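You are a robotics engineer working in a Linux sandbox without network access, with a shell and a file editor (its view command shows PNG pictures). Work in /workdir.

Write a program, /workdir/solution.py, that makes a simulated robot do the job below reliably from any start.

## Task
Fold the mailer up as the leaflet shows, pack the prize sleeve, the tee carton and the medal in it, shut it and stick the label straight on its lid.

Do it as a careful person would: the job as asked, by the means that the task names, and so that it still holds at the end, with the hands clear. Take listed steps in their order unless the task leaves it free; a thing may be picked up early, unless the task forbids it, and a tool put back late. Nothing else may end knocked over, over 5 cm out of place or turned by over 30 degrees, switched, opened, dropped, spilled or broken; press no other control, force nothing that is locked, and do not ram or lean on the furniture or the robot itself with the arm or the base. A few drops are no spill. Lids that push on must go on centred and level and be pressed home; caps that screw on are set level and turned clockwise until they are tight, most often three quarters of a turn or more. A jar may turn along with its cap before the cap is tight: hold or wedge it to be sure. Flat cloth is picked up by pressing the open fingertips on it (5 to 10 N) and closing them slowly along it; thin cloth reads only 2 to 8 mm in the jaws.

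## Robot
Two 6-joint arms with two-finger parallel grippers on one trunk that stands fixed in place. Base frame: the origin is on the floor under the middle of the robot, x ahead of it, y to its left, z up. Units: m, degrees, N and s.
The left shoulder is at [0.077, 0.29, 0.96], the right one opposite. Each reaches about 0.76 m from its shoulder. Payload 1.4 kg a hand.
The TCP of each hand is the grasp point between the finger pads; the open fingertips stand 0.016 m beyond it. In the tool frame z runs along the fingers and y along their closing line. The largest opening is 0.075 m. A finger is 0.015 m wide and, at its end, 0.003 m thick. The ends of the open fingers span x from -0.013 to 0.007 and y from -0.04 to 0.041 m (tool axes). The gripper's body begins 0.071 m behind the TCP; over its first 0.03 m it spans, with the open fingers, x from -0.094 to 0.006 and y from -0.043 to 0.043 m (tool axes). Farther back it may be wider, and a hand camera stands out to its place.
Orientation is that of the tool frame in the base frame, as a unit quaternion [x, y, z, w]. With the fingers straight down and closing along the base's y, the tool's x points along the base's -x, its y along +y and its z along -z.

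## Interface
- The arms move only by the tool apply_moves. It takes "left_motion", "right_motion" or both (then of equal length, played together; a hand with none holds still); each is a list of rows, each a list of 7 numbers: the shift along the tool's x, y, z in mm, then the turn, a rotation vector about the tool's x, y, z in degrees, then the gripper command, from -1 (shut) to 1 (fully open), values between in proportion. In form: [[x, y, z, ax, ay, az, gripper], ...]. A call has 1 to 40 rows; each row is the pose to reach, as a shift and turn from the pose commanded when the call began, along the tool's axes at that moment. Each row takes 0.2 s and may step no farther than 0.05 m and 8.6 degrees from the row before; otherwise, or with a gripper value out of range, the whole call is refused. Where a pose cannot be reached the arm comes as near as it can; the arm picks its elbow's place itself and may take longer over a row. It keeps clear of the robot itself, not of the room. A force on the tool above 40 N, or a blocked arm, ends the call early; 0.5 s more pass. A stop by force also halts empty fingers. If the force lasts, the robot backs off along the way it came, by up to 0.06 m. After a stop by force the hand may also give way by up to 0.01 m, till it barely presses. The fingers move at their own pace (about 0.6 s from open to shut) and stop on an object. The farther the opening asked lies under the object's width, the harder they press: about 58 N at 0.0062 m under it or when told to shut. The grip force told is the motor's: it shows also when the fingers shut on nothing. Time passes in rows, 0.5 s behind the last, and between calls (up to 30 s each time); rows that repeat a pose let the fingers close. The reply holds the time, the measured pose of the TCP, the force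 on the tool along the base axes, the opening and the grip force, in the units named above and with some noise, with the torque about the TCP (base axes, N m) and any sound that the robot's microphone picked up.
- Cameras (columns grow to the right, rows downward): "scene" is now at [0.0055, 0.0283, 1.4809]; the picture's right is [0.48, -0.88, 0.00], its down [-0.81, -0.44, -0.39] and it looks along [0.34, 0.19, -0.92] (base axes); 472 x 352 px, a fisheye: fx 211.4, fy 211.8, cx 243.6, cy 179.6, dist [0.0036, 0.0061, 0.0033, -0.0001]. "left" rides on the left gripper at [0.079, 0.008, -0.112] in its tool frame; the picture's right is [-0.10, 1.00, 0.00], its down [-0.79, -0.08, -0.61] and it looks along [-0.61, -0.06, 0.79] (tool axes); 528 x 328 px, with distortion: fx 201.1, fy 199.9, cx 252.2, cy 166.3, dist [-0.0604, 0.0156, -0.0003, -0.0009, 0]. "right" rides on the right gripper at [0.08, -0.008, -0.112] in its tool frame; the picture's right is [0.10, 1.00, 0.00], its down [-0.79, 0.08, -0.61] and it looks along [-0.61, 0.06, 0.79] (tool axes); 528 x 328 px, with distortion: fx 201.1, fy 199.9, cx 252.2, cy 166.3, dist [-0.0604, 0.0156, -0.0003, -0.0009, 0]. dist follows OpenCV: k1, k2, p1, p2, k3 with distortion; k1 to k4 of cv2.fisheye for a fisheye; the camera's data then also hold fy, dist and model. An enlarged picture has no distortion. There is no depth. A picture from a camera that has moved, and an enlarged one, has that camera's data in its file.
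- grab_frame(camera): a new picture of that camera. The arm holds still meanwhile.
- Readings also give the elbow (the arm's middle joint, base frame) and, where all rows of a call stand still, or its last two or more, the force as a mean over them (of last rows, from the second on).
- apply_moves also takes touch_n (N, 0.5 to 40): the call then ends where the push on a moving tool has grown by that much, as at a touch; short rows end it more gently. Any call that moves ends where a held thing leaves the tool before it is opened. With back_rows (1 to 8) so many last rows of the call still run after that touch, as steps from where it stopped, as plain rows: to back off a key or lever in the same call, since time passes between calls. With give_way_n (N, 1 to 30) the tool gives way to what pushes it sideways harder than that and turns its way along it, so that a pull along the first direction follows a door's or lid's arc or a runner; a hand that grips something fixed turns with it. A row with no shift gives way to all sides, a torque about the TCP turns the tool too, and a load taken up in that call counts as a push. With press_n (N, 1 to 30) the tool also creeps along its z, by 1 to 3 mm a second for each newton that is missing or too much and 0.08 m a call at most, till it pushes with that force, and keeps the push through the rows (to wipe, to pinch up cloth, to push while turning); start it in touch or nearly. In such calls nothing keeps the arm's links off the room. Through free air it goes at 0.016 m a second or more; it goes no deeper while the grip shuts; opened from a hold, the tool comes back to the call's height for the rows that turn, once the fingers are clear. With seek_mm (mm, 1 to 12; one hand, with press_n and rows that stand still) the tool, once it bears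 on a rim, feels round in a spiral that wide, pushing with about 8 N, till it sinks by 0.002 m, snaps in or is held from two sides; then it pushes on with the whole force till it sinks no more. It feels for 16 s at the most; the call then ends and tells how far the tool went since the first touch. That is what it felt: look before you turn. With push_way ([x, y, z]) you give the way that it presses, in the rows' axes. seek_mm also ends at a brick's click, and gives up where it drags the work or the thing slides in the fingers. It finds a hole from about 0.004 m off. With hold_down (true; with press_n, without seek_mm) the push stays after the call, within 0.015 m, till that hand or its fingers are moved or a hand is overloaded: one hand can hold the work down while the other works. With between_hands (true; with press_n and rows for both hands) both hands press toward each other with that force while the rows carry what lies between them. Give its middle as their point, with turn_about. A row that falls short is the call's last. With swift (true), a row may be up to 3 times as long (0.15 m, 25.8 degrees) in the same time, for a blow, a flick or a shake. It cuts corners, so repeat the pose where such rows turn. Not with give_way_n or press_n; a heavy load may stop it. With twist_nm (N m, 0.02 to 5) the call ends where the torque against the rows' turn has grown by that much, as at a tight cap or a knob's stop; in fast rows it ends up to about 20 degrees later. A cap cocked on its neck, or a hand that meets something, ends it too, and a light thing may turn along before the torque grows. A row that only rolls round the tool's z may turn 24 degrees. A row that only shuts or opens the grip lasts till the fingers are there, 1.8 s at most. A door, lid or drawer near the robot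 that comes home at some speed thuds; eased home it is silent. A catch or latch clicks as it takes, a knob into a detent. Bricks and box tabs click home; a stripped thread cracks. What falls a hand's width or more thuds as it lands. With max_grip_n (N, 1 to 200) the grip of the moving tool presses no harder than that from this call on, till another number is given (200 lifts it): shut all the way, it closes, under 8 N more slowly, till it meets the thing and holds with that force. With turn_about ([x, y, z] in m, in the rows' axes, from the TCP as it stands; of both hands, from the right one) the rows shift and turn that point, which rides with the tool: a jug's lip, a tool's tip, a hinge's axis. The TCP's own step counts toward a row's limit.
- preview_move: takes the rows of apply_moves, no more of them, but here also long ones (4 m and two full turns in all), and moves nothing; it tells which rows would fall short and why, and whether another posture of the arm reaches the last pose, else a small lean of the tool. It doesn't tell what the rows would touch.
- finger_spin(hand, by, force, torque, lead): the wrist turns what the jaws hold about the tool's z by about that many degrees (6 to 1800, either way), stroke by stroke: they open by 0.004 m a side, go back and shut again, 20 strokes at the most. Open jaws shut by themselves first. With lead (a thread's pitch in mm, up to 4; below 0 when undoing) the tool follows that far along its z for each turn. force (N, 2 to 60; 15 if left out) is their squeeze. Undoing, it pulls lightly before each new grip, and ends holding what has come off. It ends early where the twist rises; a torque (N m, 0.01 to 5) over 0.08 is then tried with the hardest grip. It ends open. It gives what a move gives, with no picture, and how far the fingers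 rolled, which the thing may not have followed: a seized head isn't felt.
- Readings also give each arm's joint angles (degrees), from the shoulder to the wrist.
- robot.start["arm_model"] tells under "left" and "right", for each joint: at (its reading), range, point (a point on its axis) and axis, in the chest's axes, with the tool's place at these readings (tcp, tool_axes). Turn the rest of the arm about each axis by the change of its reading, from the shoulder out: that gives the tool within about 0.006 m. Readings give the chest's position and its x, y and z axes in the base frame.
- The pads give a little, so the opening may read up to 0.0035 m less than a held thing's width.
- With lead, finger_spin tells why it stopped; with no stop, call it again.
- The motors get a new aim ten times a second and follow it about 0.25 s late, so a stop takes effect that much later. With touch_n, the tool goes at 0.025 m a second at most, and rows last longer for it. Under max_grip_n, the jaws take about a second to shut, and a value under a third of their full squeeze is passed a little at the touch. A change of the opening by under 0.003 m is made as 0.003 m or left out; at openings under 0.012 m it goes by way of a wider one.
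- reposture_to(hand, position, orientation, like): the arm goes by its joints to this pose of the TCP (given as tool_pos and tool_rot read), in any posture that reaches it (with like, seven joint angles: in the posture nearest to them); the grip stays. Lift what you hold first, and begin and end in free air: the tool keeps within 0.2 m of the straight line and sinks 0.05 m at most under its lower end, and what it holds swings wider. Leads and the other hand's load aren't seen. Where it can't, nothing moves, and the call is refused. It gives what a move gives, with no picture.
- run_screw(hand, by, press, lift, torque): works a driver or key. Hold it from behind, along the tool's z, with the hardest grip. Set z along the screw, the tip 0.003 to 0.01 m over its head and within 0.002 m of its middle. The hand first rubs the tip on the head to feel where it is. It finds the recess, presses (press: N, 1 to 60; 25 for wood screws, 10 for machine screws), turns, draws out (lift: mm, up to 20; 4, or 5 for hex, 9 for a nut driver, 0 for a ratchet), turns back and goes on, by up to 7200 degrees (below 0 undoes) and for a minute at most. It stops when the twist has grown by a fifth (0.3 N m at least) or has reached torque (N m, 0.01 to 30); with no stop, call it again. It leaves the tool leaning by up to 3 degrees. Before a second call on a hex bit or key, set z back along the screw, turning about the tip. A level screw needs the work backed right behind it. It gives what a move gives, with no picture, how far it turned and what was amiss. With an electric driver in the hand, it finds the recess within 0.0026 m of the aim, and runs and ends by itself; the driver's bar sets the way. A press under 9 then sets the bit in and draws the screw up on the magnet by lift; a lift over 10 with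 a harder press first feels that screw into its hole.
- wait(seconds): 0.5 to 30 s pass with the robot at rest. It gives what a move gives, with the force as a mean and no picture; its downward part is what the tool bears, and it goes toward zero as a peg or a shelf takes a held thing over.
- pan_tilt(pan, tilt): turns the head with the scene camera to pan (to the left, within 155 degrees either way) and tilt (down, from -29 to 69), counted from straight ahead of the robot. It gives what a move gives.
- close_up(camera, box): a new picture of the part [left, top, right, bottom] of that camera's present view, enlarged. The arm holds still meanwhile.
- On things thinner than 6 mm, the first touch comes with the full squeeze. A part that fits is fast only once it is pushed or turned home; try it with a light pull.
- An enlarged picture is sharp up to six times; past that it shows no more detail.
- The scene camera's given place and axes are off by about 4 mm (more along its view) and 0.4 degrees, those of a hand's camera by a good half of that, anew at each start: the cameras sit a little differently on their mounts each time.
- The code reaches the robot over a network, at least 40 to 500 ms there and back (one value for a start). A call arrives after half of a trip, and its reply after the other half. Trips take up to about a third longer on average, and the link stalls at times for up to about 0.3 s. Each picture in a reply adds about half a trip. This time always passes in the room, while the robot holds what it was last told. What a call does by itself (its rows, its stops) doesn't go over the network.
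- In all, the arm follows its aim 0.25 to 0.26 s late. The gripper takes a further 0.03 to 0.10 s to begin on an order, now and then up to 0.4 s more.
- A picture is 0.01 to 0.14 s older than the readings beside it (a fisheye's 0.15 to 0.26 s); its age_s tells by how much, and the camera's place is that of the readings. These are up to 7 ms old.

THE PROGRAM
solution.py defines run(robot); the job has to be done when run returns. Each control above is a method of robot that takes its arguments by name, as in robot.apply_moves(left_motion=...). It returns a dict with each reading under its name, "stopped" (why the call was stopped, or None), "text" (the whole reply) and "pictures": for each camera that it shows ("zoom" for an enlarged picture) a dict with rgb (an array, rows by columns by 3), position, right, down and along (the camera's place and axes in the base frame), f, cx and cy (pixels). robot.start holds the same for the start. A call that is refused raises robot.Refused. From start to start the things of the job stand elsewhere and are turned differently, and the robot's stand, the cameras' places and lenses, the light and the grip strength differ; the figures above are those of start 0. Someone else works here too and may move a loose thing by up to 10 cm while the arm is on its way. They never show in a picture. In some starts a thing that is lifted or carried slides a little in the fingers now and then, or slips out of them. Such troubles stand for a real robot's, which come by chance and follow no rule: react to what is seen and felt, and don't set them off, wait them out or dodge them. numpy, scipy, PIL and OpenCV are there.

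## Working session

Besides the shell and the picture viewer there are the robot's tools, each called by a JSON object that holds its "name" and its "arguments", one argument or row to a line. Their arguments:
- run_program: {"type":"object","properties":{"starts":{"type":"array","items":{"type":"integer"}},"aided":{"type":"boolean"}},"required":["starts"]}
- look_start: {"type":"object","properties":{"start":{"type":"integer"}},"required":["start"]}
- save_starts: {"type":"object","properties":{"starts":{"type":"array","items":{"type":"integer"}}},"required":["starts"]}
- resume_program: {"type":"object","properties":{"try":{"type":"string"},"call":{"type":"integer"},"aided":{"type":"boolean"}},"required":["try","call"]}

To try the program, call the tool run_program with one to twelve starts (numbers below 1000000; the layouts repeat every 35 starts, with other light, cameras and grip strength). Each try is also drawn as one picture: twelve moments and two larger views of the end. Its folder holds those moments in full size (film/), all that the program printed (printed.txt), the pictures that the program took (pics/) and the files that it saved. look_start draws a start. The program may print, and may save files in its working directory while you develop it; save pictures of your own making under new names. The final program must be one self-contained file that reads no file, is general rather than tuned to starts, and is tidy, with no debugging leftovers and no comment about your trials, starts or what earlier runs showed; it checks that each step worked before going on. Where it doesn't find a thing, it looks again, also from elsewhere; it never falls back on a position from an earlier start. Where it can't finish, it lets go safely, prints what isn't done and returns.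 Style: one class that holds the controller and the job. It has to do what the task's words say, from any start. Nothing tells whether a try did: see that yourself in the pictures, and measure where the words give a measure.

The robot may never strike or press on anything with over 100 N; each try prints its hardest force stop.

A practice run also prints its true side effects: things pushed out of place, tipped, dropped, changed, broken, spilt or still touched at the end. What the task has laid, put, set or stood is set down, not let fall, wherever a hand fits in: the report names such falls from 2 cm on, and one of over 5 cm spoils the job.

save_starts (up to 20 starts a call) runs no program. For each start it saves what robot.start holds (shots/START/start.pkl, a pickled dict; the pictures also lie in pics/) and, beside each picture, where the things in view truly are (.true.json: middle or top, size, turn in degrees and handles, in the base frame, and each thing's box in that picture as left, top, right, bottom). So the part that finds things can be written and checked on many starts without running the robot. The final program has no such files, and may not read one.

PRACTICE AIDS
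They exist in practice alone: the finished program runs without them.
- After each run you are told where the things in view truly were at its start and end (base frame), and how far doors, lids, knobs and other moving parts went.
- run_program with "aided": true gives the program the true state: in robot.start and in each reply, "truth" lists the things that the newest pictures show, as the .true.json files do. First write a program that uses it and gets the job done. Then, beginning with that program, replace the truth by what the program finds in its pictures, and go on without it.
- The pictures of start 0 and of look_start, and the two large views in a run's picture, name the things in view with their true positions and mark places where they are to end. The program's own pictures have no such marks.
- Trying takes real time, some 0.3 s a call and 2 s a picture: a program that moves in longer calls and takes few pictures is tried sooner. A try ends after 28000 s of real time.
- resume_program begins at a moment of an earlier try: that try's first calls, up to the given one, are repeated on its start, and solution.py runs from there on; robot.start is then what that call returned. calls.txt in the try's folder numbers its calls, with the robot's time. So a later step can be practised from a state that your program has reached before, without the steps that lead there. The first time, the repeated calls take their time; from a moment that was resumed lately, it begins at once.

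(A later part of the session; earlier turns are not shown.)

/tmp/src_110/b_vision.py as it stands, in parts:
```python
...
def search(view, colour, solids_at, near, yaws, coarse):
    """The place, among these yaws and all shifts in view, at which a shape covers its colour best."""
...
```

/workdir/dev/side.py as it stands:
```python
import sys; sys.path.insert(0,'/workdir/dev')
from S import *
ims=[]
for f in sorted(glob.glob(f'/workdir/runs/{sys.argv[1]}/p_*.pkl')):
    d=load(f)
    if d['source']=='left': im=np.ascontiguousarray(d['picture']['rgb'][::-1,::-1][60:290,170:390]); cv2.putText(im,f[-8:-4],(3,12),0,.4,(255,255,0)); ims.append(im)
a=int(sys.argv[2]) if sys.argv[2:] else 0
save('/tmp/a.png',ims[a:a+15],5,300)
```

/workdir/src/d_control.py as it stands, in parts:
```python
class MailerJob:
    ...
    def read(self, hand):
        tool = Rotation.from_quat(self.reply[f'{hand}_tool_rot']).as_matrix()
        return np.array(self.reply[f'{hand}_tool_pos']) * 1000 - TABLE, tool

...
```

```bash
cd /workdir; W=200 dev/lg 113_start157 552 680; python3 dev/side.py 113_start157
```

```text
559 L=1 T=55 w=56/56 box [0. 0.] front on flap [18.2 30.4 -2.8] hind on lid [ 18.2 32.4 -31.3] lag [ 0.2 0.1 -1. ] push [ 0. -0. -0.]
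561 L=6 T=58 w=53/54 box [0. 0.] front on flap [18.3 31.5 -0.3] hind on lid [ 18.2 21.8 -26. ] lag [ 0.3 3. -0.8] push [ 0. -0.1 -0.9]
563 L=8 T=73 w=53/51 box [0. 0.] front on flap [19.3 38.9 3. ] hind on lid [ 19.4 7.2 -14.7] lag [ 1.3 2.8 -2. ] push [ 0. 0.1 -2.1]
565 L=9 T=81 w=50/50 box [0. 0.] front on flap [21. 38.7 4.5] hind on lid [ 21.2 -2.6 -10.7] lag [ 3. 4.7 -1.7] push [ 0. 0.3 -2.7]
567 L=10 T=89 w=47/48 box [0. 0.] front on flap [20.8 39.5 6.2] hind on lid [ 21. -13.1 -6.6] lag [ 2.8 5.3 -2.4] push [ 0. 0.7 -3.4]
569 L=11 T=92 w=39/38 box [0. 0.] front on flap [19.4 34.2 5.9] hind on lid [ 19.5 -13.4 -4. ] lag [ 1.4 7.7 -0.2] push [ 0. 0.8 -3.6]
571 L=13 T=95 w=32/32 box [0. 0.] front on flap [19.4 29.9 6.4] hind on lid [ 19.5 -15.4 -2.2] lag [1.4 9.1 2.8] push [ 0. 0.8 -3.7]
573 L=15 T=104 w=30/29 box [ 1. -0.2] front on flap [17.9 29.2 6.6] hind on lid [ 18. -20.1 -1.9] lag [-0.1 8.7 3.8] push [ 0. 0.7 -3.9]
575 L=17 T=111 w=26/25 box [ 1. -0.2] front on flap [18.3 27.9 6.5] hind on lid [ 18.4 -23. -1.6] lag [0.3 7.3 5.9] push [ 0. 0.7 -4.4]
577 L=29 T=122 w=24/24 box [ 1. -0.2] front on flap [18.5 28.6 3.7] hind on lid [ 18.5 -27.2 0.1] lag [0.5 1.9 4.7] push [ 0. 0.7 -4.5]
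579 L=40 T=128 w=24/24 box [0. 0.] front on flap [19.3 30.2 2.6] hind on lid [ 19.3 -31.2 1. ] lag [ 1.3 -0.9 1. ] push [ 0. 0.8 -4.5]
581 L=51 T=128 w=24/24 box [-0.8 1.2] front on flap [19.5 29.2 0.3] hind on lid [ 19.4 -30.5 2.1] lag [ 1.5 -4.5 -0.7] push [ 0. 0.5 -4.4]
583 L=65 T=124 w=25/26 box [-0.8 1.2] front on flap [20.4 26.1 -0.4] hind on lid [ 20.2 -30.1 2.6] lag [ 2.4 -8. -6. ] push [ 0. 0. -4.7]
585 L=65 T=120 w=29/30 box [-1.9 5.5] front on flap [19.6 31.3 -1.4] hind on lid [ 19.7 -28.8 2.7] lag [ 1.6 -6.5 3. ] push [ 0. 0. -5.2]
587 L=65 T=119 w=32/32 box [-5. 10.3] front on flap [20. 36.6 -0.6] hind on lid [ 20.2 -29.8 2.3] lag [ 2. -4.9 8.1] push [ 0. 0. -5.5]
```

View /tmp/a.png

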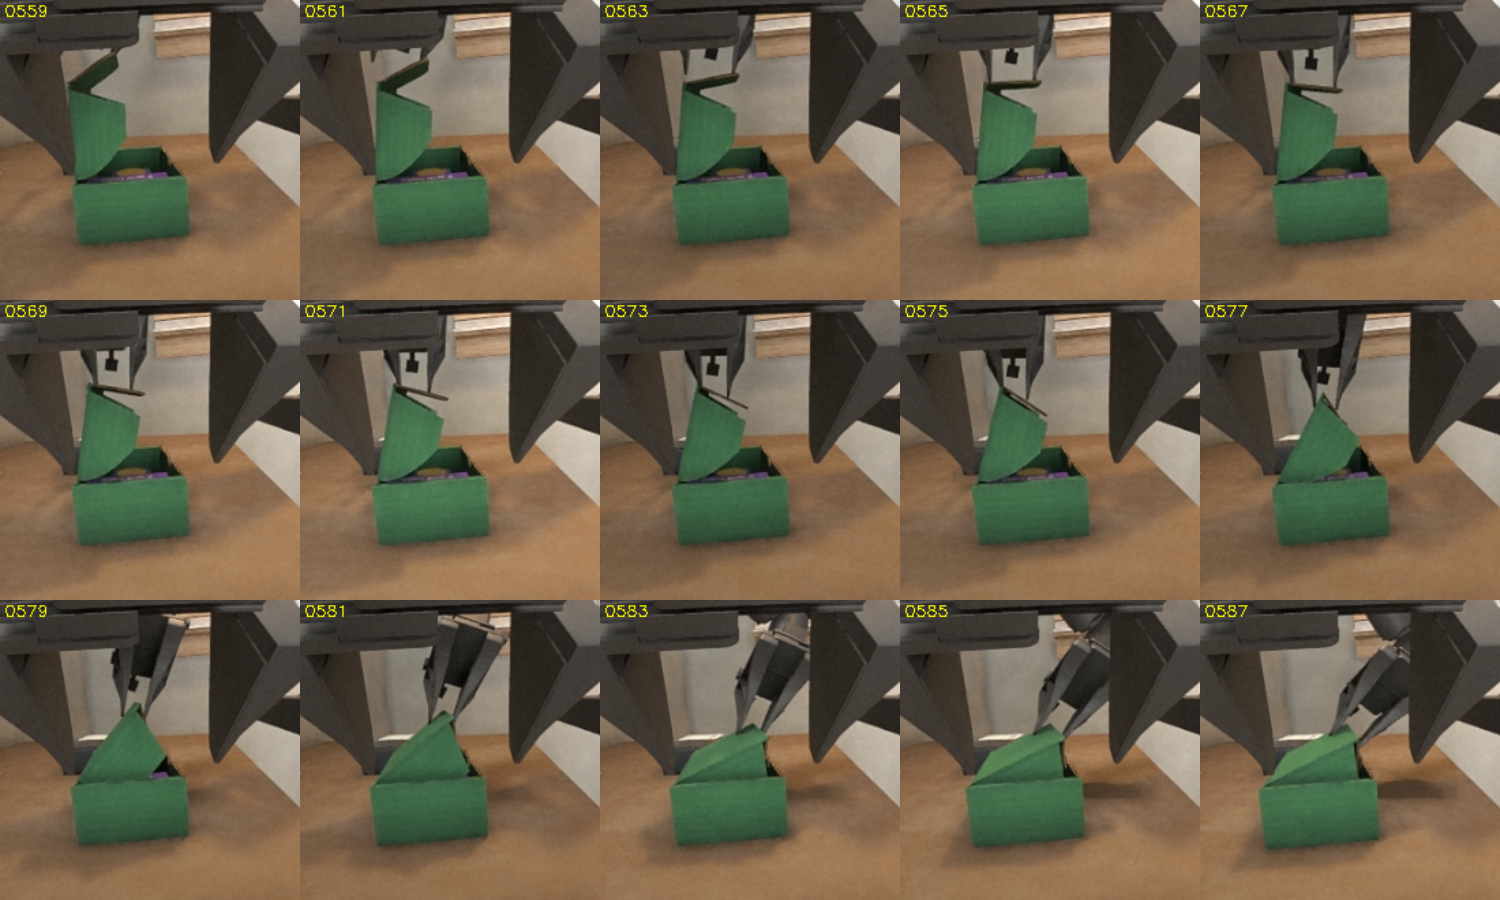

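```bash
cd /workdir && cat src/e_calib.py; cat > /tmp/t.py <<'EOF'
import glob,re,numpy as np
np.set_printoptions(precision=1,suppress=True,linewidth=200)
for d in sorted(glob.glob('runs/109_*')+glob.glob('runs/110_*')):
    M=open(d+'/moves.txt').read().split('\n'); out=[]
    for pat,h in (('fold_(front|handle|ears)>hold_down>bear_on>move','r'),('fold_wing>hold_down>bear_on>move','r'),('fold_flap>bend>wait','r'),('shut_lid>wait','r'),('fold_ears>hold_down>bear_on>move','l'),('fold_wing>hold_down>bear_on>move','l')):
        z=[float(m[2].split()[2]) for l in M for m in [re.search(pat.replace('(','(?:')+f'(.*?) {h} tip \\[(.*?)\\]',l)] if m]
        out.append(str(np.array(z[:3])))
    print(d[-12:],*out)
EOF
python3 /tmp/t.py; grep -h "errors right" runs/110_start1{57,70,71}/log.txt
```

```text
    # ------------------------------------------------------------ calibration

    def camera_error(self, view, pivot, spread):
        """Shift and turn of a camera that lay its view on the flat blank, their covariance, and how well they do."""
        blank = mailer_solids(self.box, {})

        def seen(error):
            rot = matrix_of(error[3:])
            return [[((face - pivot - error[:3]) @ rot + pivot, printed) for face, printed in solid] for solid in blank]

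        return fit(view, colour_map(view, 'mailer'), seen, np.zeros(6), spread, (30, 20, 12, 7, 4, 2.5, 1.5))

    def calibration_poses(self, hand, count):
        """Poses well above the things from which the hand sees the blank and that tell most about the arm."""
        random, (centres, radii) = np.random.default_rng(0), hand_spheres(75)
        blank = to_world(self.box, [(x * s, y, 0) for s in (-1, 1) for x, y in ((200, 0), (110, -95), (115, 160), (55, 245))])
        middle = to_local(ROBOT, blank.mean(0)) * (SIDE[hand], 1, 1)
        options = []
        for _ in range(2500):
            rot = facing(*random.uniform((-170, -35, -25), (20, 45, 45)))
            pose = Pose(middle + random.uniform((-80, -160, 90), (200, 60, 150)), rot, 75)
            tcp, tool = placed(hand, pose, ROBOT)[:2]
            balls = centres @ tool.T + tcp
            x, y, z = ((blank - tcp) @ tool - CAMERA_MOUNT).T
            ahead, upward = 0.79 * z - 0.61 * x, 0.79 * x + 0.61 * z
            in_view = (abs(y) < 1.25 * ahead) & (abs(upward) < 0.8 * ahead) & (upward + 0.8 * abs(y) > 0.15 * ahead)
            if in_view.sum() >= 5 and reach_margin(hand, tcp, tool) > 7 and (balls[:, 2] - radii).min() > 88 \
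                    and (self.room(balls, {}) - radii).min() > 30:
                options.append((pose, error_basis(hand, inverse(hand, tcp, tool))))
        chosen, covariance, noise = [], np.diag(ERROR_SPREAD ** 2), np.diag([1, 1, 1, 0.06, 0.06, 0.06])
        for _ in range(min(count, len(options))):
            pose, basis = options.pop(np.argmax([np.linalg.det(b @ covariance @ b.T + noise) for _, b in options]))
            covariance -= covariance @ basis.T @ np.linalg.solve(basis @ covariance @ basis.T + noise, basis @ covariance)
            chosen.append(pose)
        return sorted(chosen, key=lambda pose: atan(pose.rot[0, 0], -pose.rot[1, 0]))

    def calibrate(self, hand):
        """Learn the arm's errors from its camera's views of the flat blank."""
        information = np.diag(ERROR_SPREAD ** -2)
        evidence, used, before = information @ ERROR_MEAN, 0, self.box
        for pose in self.calibration_poses(hand, 9):
            self.travel(hand, pose, ROBOT)
            view = self.view(hand, outline_points(mailer_solids(self.box, {})), 40)
            basis = error_basis(hand, inverse(hand, *self.read(hand)))
            expected = basis @ self.errors[hand]
            error, covariance, matched = self.camera_error(view, self.read(hand)[0] + expected[:3], [20] * 3 + [6] * 3)
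            if matched > 0.6:
                weight = basis.T @ np.linalg.inv(covariance + np.diag([0.4] * 3 + [0.12] * 3) ** 2)
                information, evidence = information + weight @ basis, evidence + weight @ (expected + error)
                self.errors[hand], used = np.linalg.solve(information, evidence), used + 1
        self.park(hand)
        self.watch()
        if used < 5 or norm((self.box - before) * (1, 1, 3)) > 3:
            raise RuntimeError('the blank was not seen well, or was moved meanwhile')

109_start164 [5.3 4.7 5.5] [58.2] [156.8] [62.5] [1.2] [54.5]
109_start165 [-0.   0.7  1.9] [55.4] [155.6] [60.3] [5.4] [57.]
109_start166 [1.2 0.5 1.8] [55.5 55.4 56. ] [153.7] [57.8] [3.6] [56.6]
109_start167 [3.5 4.1 5.5] [56.7] [156.5] [62.2] [4.3] [56.2]
109_start168 [3.6 3.5 4.4] [57.1] [157.6] [61.2] [4.1] [54.5]
109_start169 [0.6 0.4 2. ] [54.5] [152.8] [59.] [5.5] [57.2]
109_start170 [] [] [] [] [] []
109_start171 [3.1 2.9 4.4] [56.9] [158.7] [60.6] [5.2] [56.7]
110_start143 [2.2 2.4 3.8] [57.6] [159.5] [61.7] [4.9] [55.1]
110_start157 [-3.2 -4.4  0.6] [52.8] [152.6] [22.9 59.7 61.2] [4.7] [55.8]
110_start166 [0.9 0.4 1.9] [56.1] [155.5] [58.9] [3.5] [56.6]
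110_start170 [1.1 0.9 3.4] [55.6] [156.9] [60.] [4.3] [56.3]
110_start171 [3.4 2.6 4.1] [57.7] [157.9] [60.2] [4.9] [56.]
110_start172 [1.1 0.8 4.4] [57.3] [160.4] [60.9] [4.8] [56.]
110_start173 [1.9 2.1 2.9] [55.2] [153.4] [60.2] [4.3] [56.5]
110_start174 [3.2 2.9 4.8] [57.3] [160.] [62.1] [3.8] [56.4]
[57 114s] errors right [ -1.3  -0.7   1.2  -4.7  -2.2  -4.    1.4   0.4   4.   16.8 -17.7  12.2   1.3   0.5  -0.9   0.2  -0.3  -7.8   0.   -0.2  -0.1]
[57 115s] errors right [ 0.4 -0.7  0.3  0.9  0.3  2.9  0.7  0.8  4.4  6.2  6.8 -5.3 -0.2 -0.1 -0.4  2.3 -0.6 -6.2 -0.3 -0.1  0.1]
[57 109s] errors right [ 1.2  0.2  0.4 -2.3  2.2 -1.3  0.5  0.8  4.2 12.6  7.2 10.5  3.  -0.1 -1.  -0.9 -2.5 -1.6 -0.1 -0.   0. ]
```

```bash
cd /workdir; wc -l src/*.py; grep -n "def \|^class " src/i_steps.py; cat dev/mk; cat src/x8.py
```

```text
   298 src/a_base.py
   176 src/b_vision.py
   229 src/c_poses.py
   243 src/d_control.py
    55 src/e_calib.py
   109 src/f_look.py
    98 src/g_plan.py
   188 src/h_hands.py
   423 src/i_steps.py
    22 src/x2.py
    17 src/x3.py
     3 src/x4.py
    17 src/x5.py
     7 src/x6.py
    20 src/x7.py
    24 src/x8.py
    90 src/z_dev.py
  2019 total
3:    def angles(self, hand, panel):
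6:    def expect(self, hand, panel, angles):
9:    def pinch(self, hand, rim):
28:    def lift(self, hand, rim):
50:    def bend(self, hand, grip, keys, push, dwell=0):
57:    def fold_front(self, hand='left'):
68:    def fold_handle(self, hand='left'):
78:    def fold_back(self, hand='left'):
91:    def fold_ears(self, hand):
104:    def regrip(self, hand, pose):
115:    def crease_side(self, hand):
129:    def roll_side(self, hand):
141:    def latch_side(self, hand):
154:    def fold_side(self, hand):
177:    def seated(self, name):
189:    def pack(self, name):
207:    def fold_wing(self, hand):
220:    def fold_flap(self, hand='right'):
229:    def reopen(self, hand='right'):
244:    def tuck_flap(self, hand):
259:    def shut_lid(self, hand='right'):
279:    def close(self):
289:    def label_seat(self):
292:    def label_grip(self, hand, label):
294:        def merit(way):
300:    def peel_label(self, hand, label):
311:    def lay_label(self, hand='right'):
334:    def press_label(self, hand='right'):
351:    def survey(self):
364:    def fold(self, action, goals, doubts):
366:        def short():
378:    def steps(self):
379:        def fold(action, least, *names, doubts=None):
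401:    def attempt(self, step):
412:    def run(self):
422:def run(robot):
#!/usr/bin/env python3
# usage: mk [stop=N] [tries=N] [from=RUN_START:CALL[:STOP[:tag]],...] [x=file]
import sys,glob,os,pickle,zlib,base64
a=dict(x.split('=') for x in sys.argv[1:])
s=''.join(open(f).read() for f in sorted(glob.glob('/workdir/src/[a-w]_*.py')))+open('/workdir/src/z_dev.py').read()
if 'x' in a: s+=open('/workdir/src/'+a['x']).read()
s+=f"def run(robot):\n    j = Dev(robot)\n    j.STOP, j.TRIES = {a.get('stop',99)}, {a.get('tries',99)}\n"
un=lambda f:pickle.loads(zlib.decompress(base64.b64decode(open(f).read())))
for item in a['from'].split(',') if 'from' in a else []:
    r,c,stop,tag=(item.split(':')+['',''])[:4]; c=int(c); d='/workdir/runs/'+(r if os.path.isdir('/workdir/runs/'+r) else r.replace('_','_start'))
    f=[f for f in sorted(glob.glob(d+'/ck_*.b64')) if int(f[-8:-4])<=c][-1]; st=un(f)
    if int(f[-8:-4])!=c: st.update(pickle.load(open(f'{d}/p_{c:04d}.pkl','rb'))['state'])
    t=[float(l.split()[1]) for l in open(d+'/calls.txt') if l.split()[0]==str(c)][0]
    s+=f"    if abs(robot.start['time_s'] - {t}) < 0.6:\n        j.restore({base64.b64encode(zlib.compress(pickle.dumps(st)))!r}); j.STOP = {stop or 'j.STOP'}; Dev.TAG = {tag!r}\n"
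if 'from' in a: s+="    assert j.n or robot.start['time_s'] < 1, robot.start['time_s']\n"
s+="    j.run()\n"
open('/workdir/solution.py','w').write(s); compile(s,'s','exec')
Dev.HOLD = False
_restore = Dev.restore
def restore(self, blob): _restore(self, blob); self.unsure = set(HANDS)
Dev.restore = restore
def trace(self, hand, pose):
    self.call('grab_frame', camera='left'); T = self.truth
    L, F = (T.get(n, {}).get('now', np.nan) for n in ('mailer lid', 'mailer tuck flap')); p = self.true_place('mailer')
    if p is None: p = self.true_place('mailer left outer wall')
    if getattr(self, 'p0', None) is None: self.p0 = p
    box = self.box + (p - self.p0 if p is not None else 0)
    w = self.width(hand); a, b = (self.where(hand, finger(s, w, 7), box) for s in (1, -1))
    rot, shift = folded('flap', (90.8, L, F)); r2, s2 = folded('lid', (90.8, L))
    self.say(f'L={L:.0f} T={F:.0f} w={w:.0f}/{pose.width:.0f} box', to_local(self.box, box * (1, 1, 0))[:2], 'front on flap', (a - shift) @ rot - (0, 200.6, 0), 'hind on lid', (b - s2) @ r2 - (0, 200.6, 0), 'lag', a - pose.at, 'push', pose.force)
Dev.trace = trace
def _run(self, hand='right'):
    self.park(*HANDS)
    path = tucking(self.folds['lid'], self.folds['flap'])
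    self.travel('left', Pose((170, -10, 100), facing(0, 0, 45), 75))
    self.approach(hand, shifted(path[0], (70, -10, 35)))
    self.move(hand, shifted(path[0], (30, 5, 28)), shifted(path[0], (0, 4, 10)), path[0], step=12, hold=1, max_grip_n=20)
    self.trace(hand, path[0])
    for i in range(0, len(path), 3):
        self.move(hand, *path[i:i + 3]); self.trace(hand, path[i:i + 3][-1])
Dev.run = _run
```

```bash
cd /workdir; sed -n 205,423p src/i_steps.py
```

```text
        self.packed.append(name)

    def fold_wing(self, hand):
        self.hold_down(OTHER[hand], f'{hand} wing')
        self.watch()  # the holding hand may drag the light box a little
        if norm(self.where(OTHER[hand]) - HOLD_TRAY.at) > 25:
            raise RuntimeError('the mailer was moved')
        start = self.angles(hand, 'wing')
        self.take(hand, astride(WING, start), rise=20)
        self.bend(hand, WING, [start, (*start[:2], 146)], 1, 10)
        self.bend(hand, WING, [(*start[:2], 146), (*start[:2], 92)], 0)
        self.folds[f'{hand} wing'] = 86
        self.release(hand, 20, 32, 20)
        self.release(OTHER[hand], 0, 0, 70)

    def fold_flap(self, hand='right'):
        self.stage('lid')
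        start = self.angles(hand, 'flap')
        self.take(hand, astride(FLAP_END, start), 44, 65, 0)
        self.bend(hand, FLAP_END, [start, (88, -7, 100)], 3, 8)
        self.bend(hand, FLAP_END, [(88, -7, 100), (88, 0, 58)], 1)
        self.expect(hand, 'flap', (89, 0, 50))
        self.release(hand, 24, 75, 0)

    def reopen(self, hand='right'):
        """Push a lid whose flap has missed the box upright again."""
        path = along(under_flap, [(self.folds['lid'], 20), (-32, 0)], 5)
        self.bear_on(OTHER[hand], HOLD_WALL)
        self.approach(hand, shifted(path[0], (70, -20, 15)))
        self.move(hand, shifted(path[0], (40, -10, 0)), *path, step=15)
        self.wait(8)
        self.move(hand, under_flap(0, 10), shifted(under_flap(0, 10), (70, -20, 0)), step=12)
        self.expect(hand, 'flap', (90, 0, 45))
        self.park(hand)
        self.release(OTHER[hand], 0, 0, 70)
        self.watch({'lid': (-20, 60), 'flap': (0, 80)})
        self.fold_flap()
        self.watch({'flap': (0, 80)})

    def tuck_flap(self, hand):
        """Curl the flap in behind the front wall; gives the spot where the hind finger then holds the lid."""
        path = tucking(self.folds['lid'], self.folds['flap'])
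        if self.HOLD:
            self.bear_on(OTHER[hand], HOLD_WALL)
        self.approach(hand, shifted(path[0], (70, -10, 35)))
        self.move(hand, shifted(path[0], (30, 5, 28)), shifted(path[0], (0, 4, 10)), path[0], step=12, hold=1, max_grip_n=20)
        self.expect(hand, 'flap', (90, 90, 90))
        self.move(hand, *path, hold=2)
        spot = self.where(hand, finger(-1, 32, 7)) - 2 * Z
        self.move(hand, *along(partial(on_lid, spot), [(42, 32, 5), (10, 40, 4), (0, 64, 4)], 6), hold=2)
        if self.HOLD:
            self.release(OTHER[hand], 0, 0, 70)
        return spot

    def shut_lid(self, hand='right'):
        """Tuck the flap in and press the lid home."""
        if 20 < self.folds['lid'] < TUCKED:
            self.reopen()
        if self.folds['lid'] < TUCKED:
            spot = self.tuck_flap(hand)
        else:
            rot, shift = folded('lid', self.angles(hand, 'lid'))
            spot = rot @ (18, 180, -CARD / 2) + shift
            self.approach(hand, on_lid(spot + 50 * Z, 0, 64, 0))
        up = Z + 0.3 * Y
        for rise in (0, 4, 7, 10, 13):  # the flap springs forward off the prizes, and then the lid can sink
            self.move(hand, on_lid(spot + rise * up, 0, 64, 2), hold=3)
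            self.move(hand, on_lid(spot - min(spot[2] - 57, 12) * up, 0, 64, 7 + rise / 3), step=4, hold=2)
            if self.lag(hand) < 4 or self.where(hand)[2] < 68:
                self.move(hand, on_lid((spot[0], spot[1] - 6, 57), -3, 64, 12), step=5, hold=3)
                self.wait(5)
                break
        self.release(hand, 64, 20, 70)

    def close(self):
        try:
            self.shut_lid()
        finally:
            self.let_go()
            self.watch({'lid': (0, 90)})
            self.watch_lid()
        if self.folds['lid'] < 87:
            raise RuntimeError('the lid stands ajar')

    def label_seat(self):
        return np.r_[to_world(self.box, LABEL_SEAT)[:2], self.box[2]]

    def label_grip(self, hand, label):
        """The tilt and the slant at which the label is best taken from its block."""
        def merit(way):
            poses = [on_label(*way), on_label(*way, -40, 3), on_label(*way, -15, 60)]
            return min(self.ease(hand, poses, label, {'shut box': self.box})[0], 4) + (way[0] - abs(way[1])) / 10

        return max(product((60, 50, 42, 35), (0, 15, -15, -25)), key=merit)

    def peel_label(self, hand, label):
        """Lift the label off its block by its free end; gives the slant of the jaws on it."""
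        tilt, slant = self.label_grip(hand, label)
        pose = partial(on_label, tilt, slant)
        self.travel(hand, shifted(pose(-66, 25), width=30), label)
        self.move(hand, shifted(pose(-52, 3), width=30), shifted(pose(-18, 3), width=30), place=label, step=12, hold=2)
        with suppress(RuntimeError):  # the jaws' snap on the thin label can trip the force stop
            self.move(hand, *(shifted(pose(), width=width) for width in (24, 18, 12, 8, 4, 0)), place=label, hold=3)
        self.move(hand, pose(-21, 20), pose(-15, 40), pose(-15, 70), place=label, step=6, hold=1)
        return slant

    def lay_label(self, hand='right'):
        """Lay the label on the lid, where the other hand pins it."""
        self.watch()
        if self.measure('label', self.label_seat(), base=LABEL_SEAT[2]) is not None:
            return
        label = self.find_block()
        pose = partial(on_label, LABEL_TILT, self.peel_label(hand, label))
        self.travel(hand, pose(-5, 60), self.label_seat())
        held = self.measure('label', self.label_seat(), swing=24, base=pose(-5, 60).at[2], slope=93 - LABEL_TILT)
        if held is None and self.measure('label', label) is not None:
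            raise RuntimeError('the label stayed on its block')
        askew = 0 if held is None else held[2] - self.box[2]
        with suppress(RuntimeError):
            self.watch()
        seat = self.label_seat() - (askew - np.clip(askew, -1, 1)) * Z
        self.move(hand, pose(-16, 50), pose(-16, 27), pose(-21, 13), pose(-23, 2), place=seat, step=5, hold=2)
        self.travel(OTHER[hand], shifted(HOLD_LABEL, (45, 0, 45)))
        self.move(OTHER[hand], shifted(HOLD_LABEL, 12 * Z), shifted(HOLD_LABEL), HOLD_LABEL, step=10, hold=2)
        opened = [shifted(pose(y, z), width=16, tip=finger(1, 16)) for y, z in ((-23, 2), (-23, 2), (-23, 2), (-50, 5), (-85, 20))]
        self.move(hand, *opened, place=seat, step=6)
        self.park(hand)
        self.release(OTHER[hand], 0, 0, 70)

    def press_label(self, hand='right'):
        """Dab the label down all over; wiping would drag the box along."""
        self.watch()
        label = self.measure('label', self.label_seat(), base=LABEL_SEAT[2])
        if label is None:
            raise RuntimeError('the label is not on the lid')
        spots = [Pose((x, y, LABEL_SEAT[2] - 1), facing(-90, 4), 0) for y in range(28, -29, -14) for x in (-20, 0, 20)]
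        self.travel(hand, shifted(spots[0], 40 * Z), label)
        self.check_place()
        dabs = [shifted(spot, up * Z, force=down(push)) for spot in spots for up, push in ((7, 0), (3, 0), (0, 5), (0, 5), (0, 5), (7, 0))]
        self.move(hand, *dabs, place=label, step=25)
        self.release(hand, 0, 0, 70)
        if abs(wrap(label[2] - self.box[2], 180)) > 6:
            self.flaws.add('the label sits askew')

    # ------------------------------------------------------------ the job

    def survey(self):
        self.call('pan_tilt', pan=0, tilt=60)
        self.park(*sorted(HANDS, key=lambda hand: SIDE[hand] * self.read(hand)[0][1]))
        self.leaflet = None
        self.find_table()
        self.watch()
        view = self.view('scene', outline_points(mailer_solids(self.box, {})), 35)
        self.scene_error += self.camera_error(view, view.eye, [4, 4, 6, 0.4, 0.4, 0.4])[0]
        for name in PRIZES:
            self.find(name)
        self.find_block()
        self.plan()

    def fold(self, action, goals, doubts):
        """Do a folding action unless the goals' folds have their least angles, and look at what came of it."""
        def short():
            return [name for name, least in goals.items() if self.folds[name] < least]

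        if short():
            try:
                action()
            finally:
                self.let_go()
                self.watch(doubts)
        if short():
            raise RuntimeError(f'the {" and ".join(short())} fold did not stay')

    def steps(self):
        def fold(action, least, *names, doubts=None):
            return partial(self.fold, action, dict.fromkeys(names, least), {**dict.fromkeys(names, (-15, 105)), **(doubts or {})})

        steps = {'finding the things': self.survey}
        steps.update({f'calibrating the {hand} arm': partial(self.calibrate, hand) for hand in HANDS})
        steps['folding the front wall'] = fold(self.fold_front, 72, 'front')
        steps['bending a back ear'] = fold(self.fold_handle, 45, 'left back ear')
        steps['folding the back wall'] = fold(self.fold_back, 68, 'back', doubts={'left back ear': (-20, 80)})
        for hand in HANDS:
            steps[f'folding the {hand} ears'] = fold(partial(self.fold_ears, hand), 66, f'{hand} back ear', f'{hand} front ear',
                                                     doubts={f'{hand} wing': (-10, 70)})
        for hand in HANDS:
            steps[f'folding the {hand} side wall'] = fold(partial(self.fold_side, hand), 72, f'{hand} outer', f'{hand} inner',
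                                                          doubts={f'{hand} top': (0, 95)})
        steps.update({f'packing the {name}': partial(self.pack, name) for name in PRIZES})
        steps.update({f'folding the {hand} wing': fold(partial(self.fold_wing, hand), 72, f'{hand} wing') for hand in HANDS})
        steps['folding the flap'] = fold(self.fold_flap, 24, 'flap')
        steps['shutting the lid'] = self.close
        steps['laying the label on'] = self.lay_label
        steps['pressing the label down'] = self.press_label
        return steps

    def attempt(self, step):
        """Do a step, again if it goes wrong; gives what went wrong at last, or None."""
        for _ in range(5):
            try:
                self.let_go()
                return step()
            except (RuntimeError, self.robot.Refused) as error:
                trouble = error
        self.let_go()
        return trouble

    def run(self):
        steps = self.steps()
        for index, name in enumerate(steps):
            trouble = self.attempt(steps[name])
            if trouble:
                print(f'Gave up {name}: {trouble}. Not done: {", ".join(list(steps)[index:])}.')
                return
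        print(', but '.join(['The mailer is folded, packed, shut and labelled', *self.flaws]) + '.')


def run(robot):
    MailerJob(robot).run()
```

```bash
cd /workdir; sed -n 1,229p src/c_poses.py | awk '/^def (finger|on_flap|tucking|under_flap|shifted|facing|on_lid|lid|arc|between|stations|closing)/{p=1} p{print} ' | head -150; grep -n "^def \|^class " src/c_poses.py src/a_base.py
```

```text
def finger(side, width, x=0):
    """The end of one finger, in tool axes."""
    return x, side * width / 2, 16


def facing(camera, ahead=0, across=0):
    """Fingers down with the camera toward an azimuth, then their tips swung across the box and ahead."""
    return turn(X, ahead) @ turn(Y, across) @ turn(Z, camera) @ turn(X, 180)


def shifted(pose, by=(0, 0, 0), back=0, **changes):
    """The pose moved by an offset and drawn back along its fingers, without its push."""
    return pose._replace(**{'at': np.add(pose.at, by) - back * pose.rot[:, 2], 'force': down(0), **changes})


def placed(hand, pose, place):
    """TCP, tool axes, opening, pushing point (tool axes) and force in the world; place may be a stack."""
    place, flip = np.asarray(place, float), np.array([1, SIDE[hand], 1])
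    axes = turn(Z, place[..., 2]) * (SIDE[hand], 1, 1)
    tool, tip = axes @ pose.rot * flip, pose.tip * flip
    return place * (1, 1, 0) + axes @ pose.at - tool @ tip, tool, pose.width, tip, axes @ pose.force


def along(pose_at, keys, step):
    """Poses of a family whose parameters go through the keys."""
    return [pose_at(*values) for values in [keys[0], *through(keys, step)]]


def astride(grip, angles, push=0):
    rot, shift = folded(grip.panel, angles)
    ahead, across = turn(Z, grip.heading) @ X, grip.side * Z
    return Pose(rot @ (*grip.point, 0) + shift, rot @ np.transpose([np.cross(across, ahead), across, ahead]), 0, TIP, down(push))


def bending(grip, keys, push=0):
    """Poses that hold a panel while its fold angles go through the keys."""
    return [astride(grip, angles, push) for angles in through(keys, 6.5)]


def outward(rim):
    hinge = PANELS[rim.grip.panel][1]
    return hinge / norm(hinge)


def depth(rim):
    return np.subtract(rim.pinch.point, rim.grip.point) @ outward(rim)[:2]


def pinching(rim, tilt=0, width=75, push=0):
    """The inner finger on the panel and the outer one beyond its rim, the hand tilted about the inner one."""
    at = (*rim.pinch.point, 0) - 75 * outward(rim)
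    return Pose(at, astride(rim.pinch, 88 + tilt).rot, width, finger(rim.pinch.side, width), down(push))


def scooping(rim, low=3):
    """Poses that set one finger on the table before a lifted rim, slip it under at that height, and lift the panel."""
    edge, held = (*rim.grip.point, 0) + depth(rim) * outward(rim), shifted(astride(rim.grip, rim.angles), width=40)
    keys = [(15, 45, 38, 0), (6, 12, 35, 0), (4, 3, 35, 1.5), (3, low + 1.5, 35, 0), (-9, low + 2, 35, 0), (-25, low + 7, 35, 0)]
    return [Pose(edge + out * outward(rim) + up * Z, astride(rim.grip, angle).rot, 40, finger(-rim.grip.side, 40), down(push))
            for out, up, angle, push in keys] + [shifted(held, back=depth(rim) - 25), held]


def lifting(rim):
    return [pinching(rim), pinching(rim, 0, push=rim.press), pinching(rim, 30, push=rim.press), *scooping(rim)[::2], scooping(rim)[-1]]


def straddling(lean):
    """One finger inside a side wall and one outside."""
    return turn(Y, lean) @ facing(-90, 28)


def behind_side(angle):
    """The upper finger behind the outer wall, just under its top."""
    rot, shift = folded('outer', angle)
    width, push = 0.43 * max(angle - 20, 0), angle / 50 - 0.6
    return Pose(rot @ (132, -4, -5) + shift, straddling(54), width, finger(1, width), rot @ Z * push)


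def raising(angle=45):
    """Poses that stand a side wall up from this angle."""
    path = along(behind_side, [[np.clip(angle - 12, 17, 38)], [90]], 6)
    return [shifted(path[0], (55, 0, 60)), shifted(path[0], (35, 0, 10)), *path, shifted(path[-1], 17 * Z)]


def over_side(x, z, lean, inward, push):
    """The outer finger keeps the wall upright while the inner one rolls the panel down into the box."""
    width = (86 - x) / cos(lean)
    return Pose((x, -4, z), straddling(lean), width, finger(1, width), (-inward, 0, -push))


def latching(lean):
    """The jaws on a double wall, leaning so that they shear its inner panel down."""
    inner = finger(1, (9 + 38 * sin(lean)) / cos(lean))
    return Pose((75.5, -2, 14), straddling(-lean), 0, inner, (1, 0, -min(0.75 * lean, 8)))


def on_flap(lid, flap, reach, ahead, width, flap_moment, lid_moment, push):
    """One finger on the flap's outer face, bending both creases by moments in N cm; the other behind the lid."""
    rot, shift = folded('flap', (90.8, lid, flap))
    lever = rot @ (0, reach, -1.4)
    at = rot @ PANELS['flap'][1] + shift + lever + 18 * X
    levers = np.cross(X, [lever, at - (0, 49, 58.7)])[:, 1:] / 10
    force = np.r_[0, np.linalg.solve(levers, (flap_moment, lid_moment))] + down(push)
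    return Pose(at, facing(0, ahead, 40), width, finger(1, width, 7), force)


def tucking(lid, flap):
    """Poses that curl the flap under the lid from these angles on, and lower it behind the front wall."""
    keys = [(14, 62, 33, 8, 52, 6, 11, 0), (17, 88, 32, 0, 48, 11, 15, 0), (17, 97, 32, 0, 35, 12, 15, 0),
            (21, 125, 32, 0, 25, 10, 20, 0), (33, 135, 33, 10, 23, 6, 25, 0), (52, 135, 34, 26, 25, 0, 0, 4.5),
            (72, 128, 36, 42, 32, 0, 0, 5.5)]
    keys = np.array([(0, flap, 33, 15, 56, 0, 0, 0)] + [key for key in keys if key[1] > min(flap + 5, 120)])
    keys[:, 0] = np.maximum(keys[:, 0], np.minimum(keys[:, 0] + lid, 52))
    keys[:, 3] = np.maximum(keys[:, 3], keys[:, 0] + keys[:, 1] / 2 - 94)
    return along(on_flap, keys, 4)


def under_flap(lid, gap):
    """The shut fingers reach from the side under the flap of a lid that stands open."""
    rot, shift = folded('flap', (90, lid, 45))
    return Pose(rot @ (40, 230, 5 + gap) + shift, facing(-45, 30, 55), 0)


def on_lid(at, ahead, width, push):
    """The hind finger on top of the lid, pushing a little toward the front so that it does not slide down the slope."""
    return Pose(at, facing(0, ahead, 40), width, finger(-1, width, 7), (0, -push / 10, -push))


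def on_prize(name, lean=30):
    """The jaws on a prize, in its frame; in front of the middle, so that the hand stays off the open lid."""
    return Pose({'sleeve': (0, -7, 27), 'tee carton': (0, -6, 5), 'medal': (0, 0, 5)}[name], facing(-90, lean), 0)


def packing(name, hand):
    """Poses that take a prize from beside the box, in front of the wing, to its seat."""
    pose, (x, y, z) = on_prize(name), SEATS[name] * np.array([SIDE[hand], 1, 1])
    keys = [(x, -25, 76), (x, y, 72), (x, y, z + 8), (x, y, z - 1)]
    if name == 'sleeve':  # it must end against the back wall, which it meets in the middle so as not to turn the box
        keys = [(0, -25, 76), (0, y, 72), (0, y, z + 14), (0, y + 8, z + 10), (x, y + 9, z + 10), (x, y + 11, z - 1)]
    return [shifted(pose, by) for by in [(215, -25, 35), (150, -25, 76), *keys]]


def on_label(tilt, across, y=-23, z=0):
    """The jaws on the label's free end, in the label's frame."""
    return Pose((0, y, SIZES['block'][2] + 1 + z), facing(0, tilt, across), 0)


ROBOT = (0, 0, -90)
PARKED = Pose((450, 225, 220), facing(-90), 75)
SEATS = {'sleeve': (-31, 4, CARD), 'tee carton': (26, 5, CARD), 'medal': (24, 3, CARD + 18)}
src/c_poses.py:16:def down(newtons):
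src/c_poses.py:20:def finger(side, width, x=0):
src/c_poses.py:25:def facing(camera, ahead=0, across=0):
src/c_poses.py:30:def shifted(pose, by=(0, 0, 0), back=0, **changes):
src/c_poses.py:35:def placed(hand, pose, place):
src/c_poses.py:43:def along(pose_at, keys, step):
src/c_poses.py:48:def astride(grip, angles, push=0):
src/c_poses.py:54:def bending(grip, keys, push=0):
src/c_poses.py:59:def outward(rim):
src/c_poses.py:64:def depth(rim):
src/c_poses.py:68:def pinching(rim, tilt=0, width=75, push=0):
src/c_poses.py:74:def scooping(rim, low=3):
src/c_poses.py:82:def lifting(rim):
src/c_poses.py:86:def straddling(lean):
src/c_poses.py:91:def behind_side(angle):
src/c_poses.py:98:def raising(angle=45):
src/c_poses.py:104:def over_side(x, z, lean, inward, push):
src/c_poses.py:110:def latching(lean):
src/c_poses.py:116:def on_flap(lid, flap, reach, ahead, width, flap_moment, lid_moment, push):
src/c_poses.py:126:def tucking(lid, flap):
src/c_poses.py:137:def under_flap(lid, gap):
src/c_poses.py:143:def on_lid(at, ahead, width, push):
src/c_poses.py:148:def on_prize(name, lean=30):
src/c_poses.py:153:def packing(name, hand):
src/c_poses.py:162:def on_label(tilt, across, y=-23, z=0):
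src/c_poses.py:201:def stations():
src/a_base.py:30:def sin(angle):
src/a_base.py:34:def cos(angle):
src/a_base.py:38:def atan(y, x):
src/a_base.py:42:def norm(vectors):
src/a_base.py:46:def wrap(angle, period=360):
src/a_base.py:50:def turn(axis, angle):
src/a_base.py:57:def matrix_of(vector):
src/a_base.py:61:def vector_of(matrix):
src/a_base.py:65:def to_world(place, points):
src/a_base.py:70:def to_local(place, points):
src/a_base.py:74:def through(keys, step):
src/a_base.py:94:def forward(hand, q):
src/a_base.py:106:def inverse(hand, tcp, tool):
src/a_base.py:124:def reach_margin(hand, tcp, tool):
src/a_base.py:134:def nearest_joints(hand, tcp, tool, tip):
src/a_base.py:145:def arm_points(hand, tcp, tool, push=0):
src/a_base.py:156:def arms_apart(one, other):
src/a_base.py:161:def error_basis(hand, q):
src/a_base.py:177:def hand_spheres(width):
src/a_base.py:196:def both_halves(half):
src/a_base.py:223:def crease(panel, hand):
src/a_base.py:228:def panel_frame(panel, folds):
src/a_base.py:238:def chain(panel):
src/a_base.py:243:def folded(panel, angles):
src/a_base.py:248:def panel_faces(panel):
src/a_base.py:263:def mailer_solids(place, folds, panels=PANELS):
src/a_base.py:277:def thing_solids(name, place, base=0, slope=0):
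src/a_base.py:288:def outline_points(solids, pitch=12):
src/a_base.py:294:def cuboid_distance(place, size, points):
```

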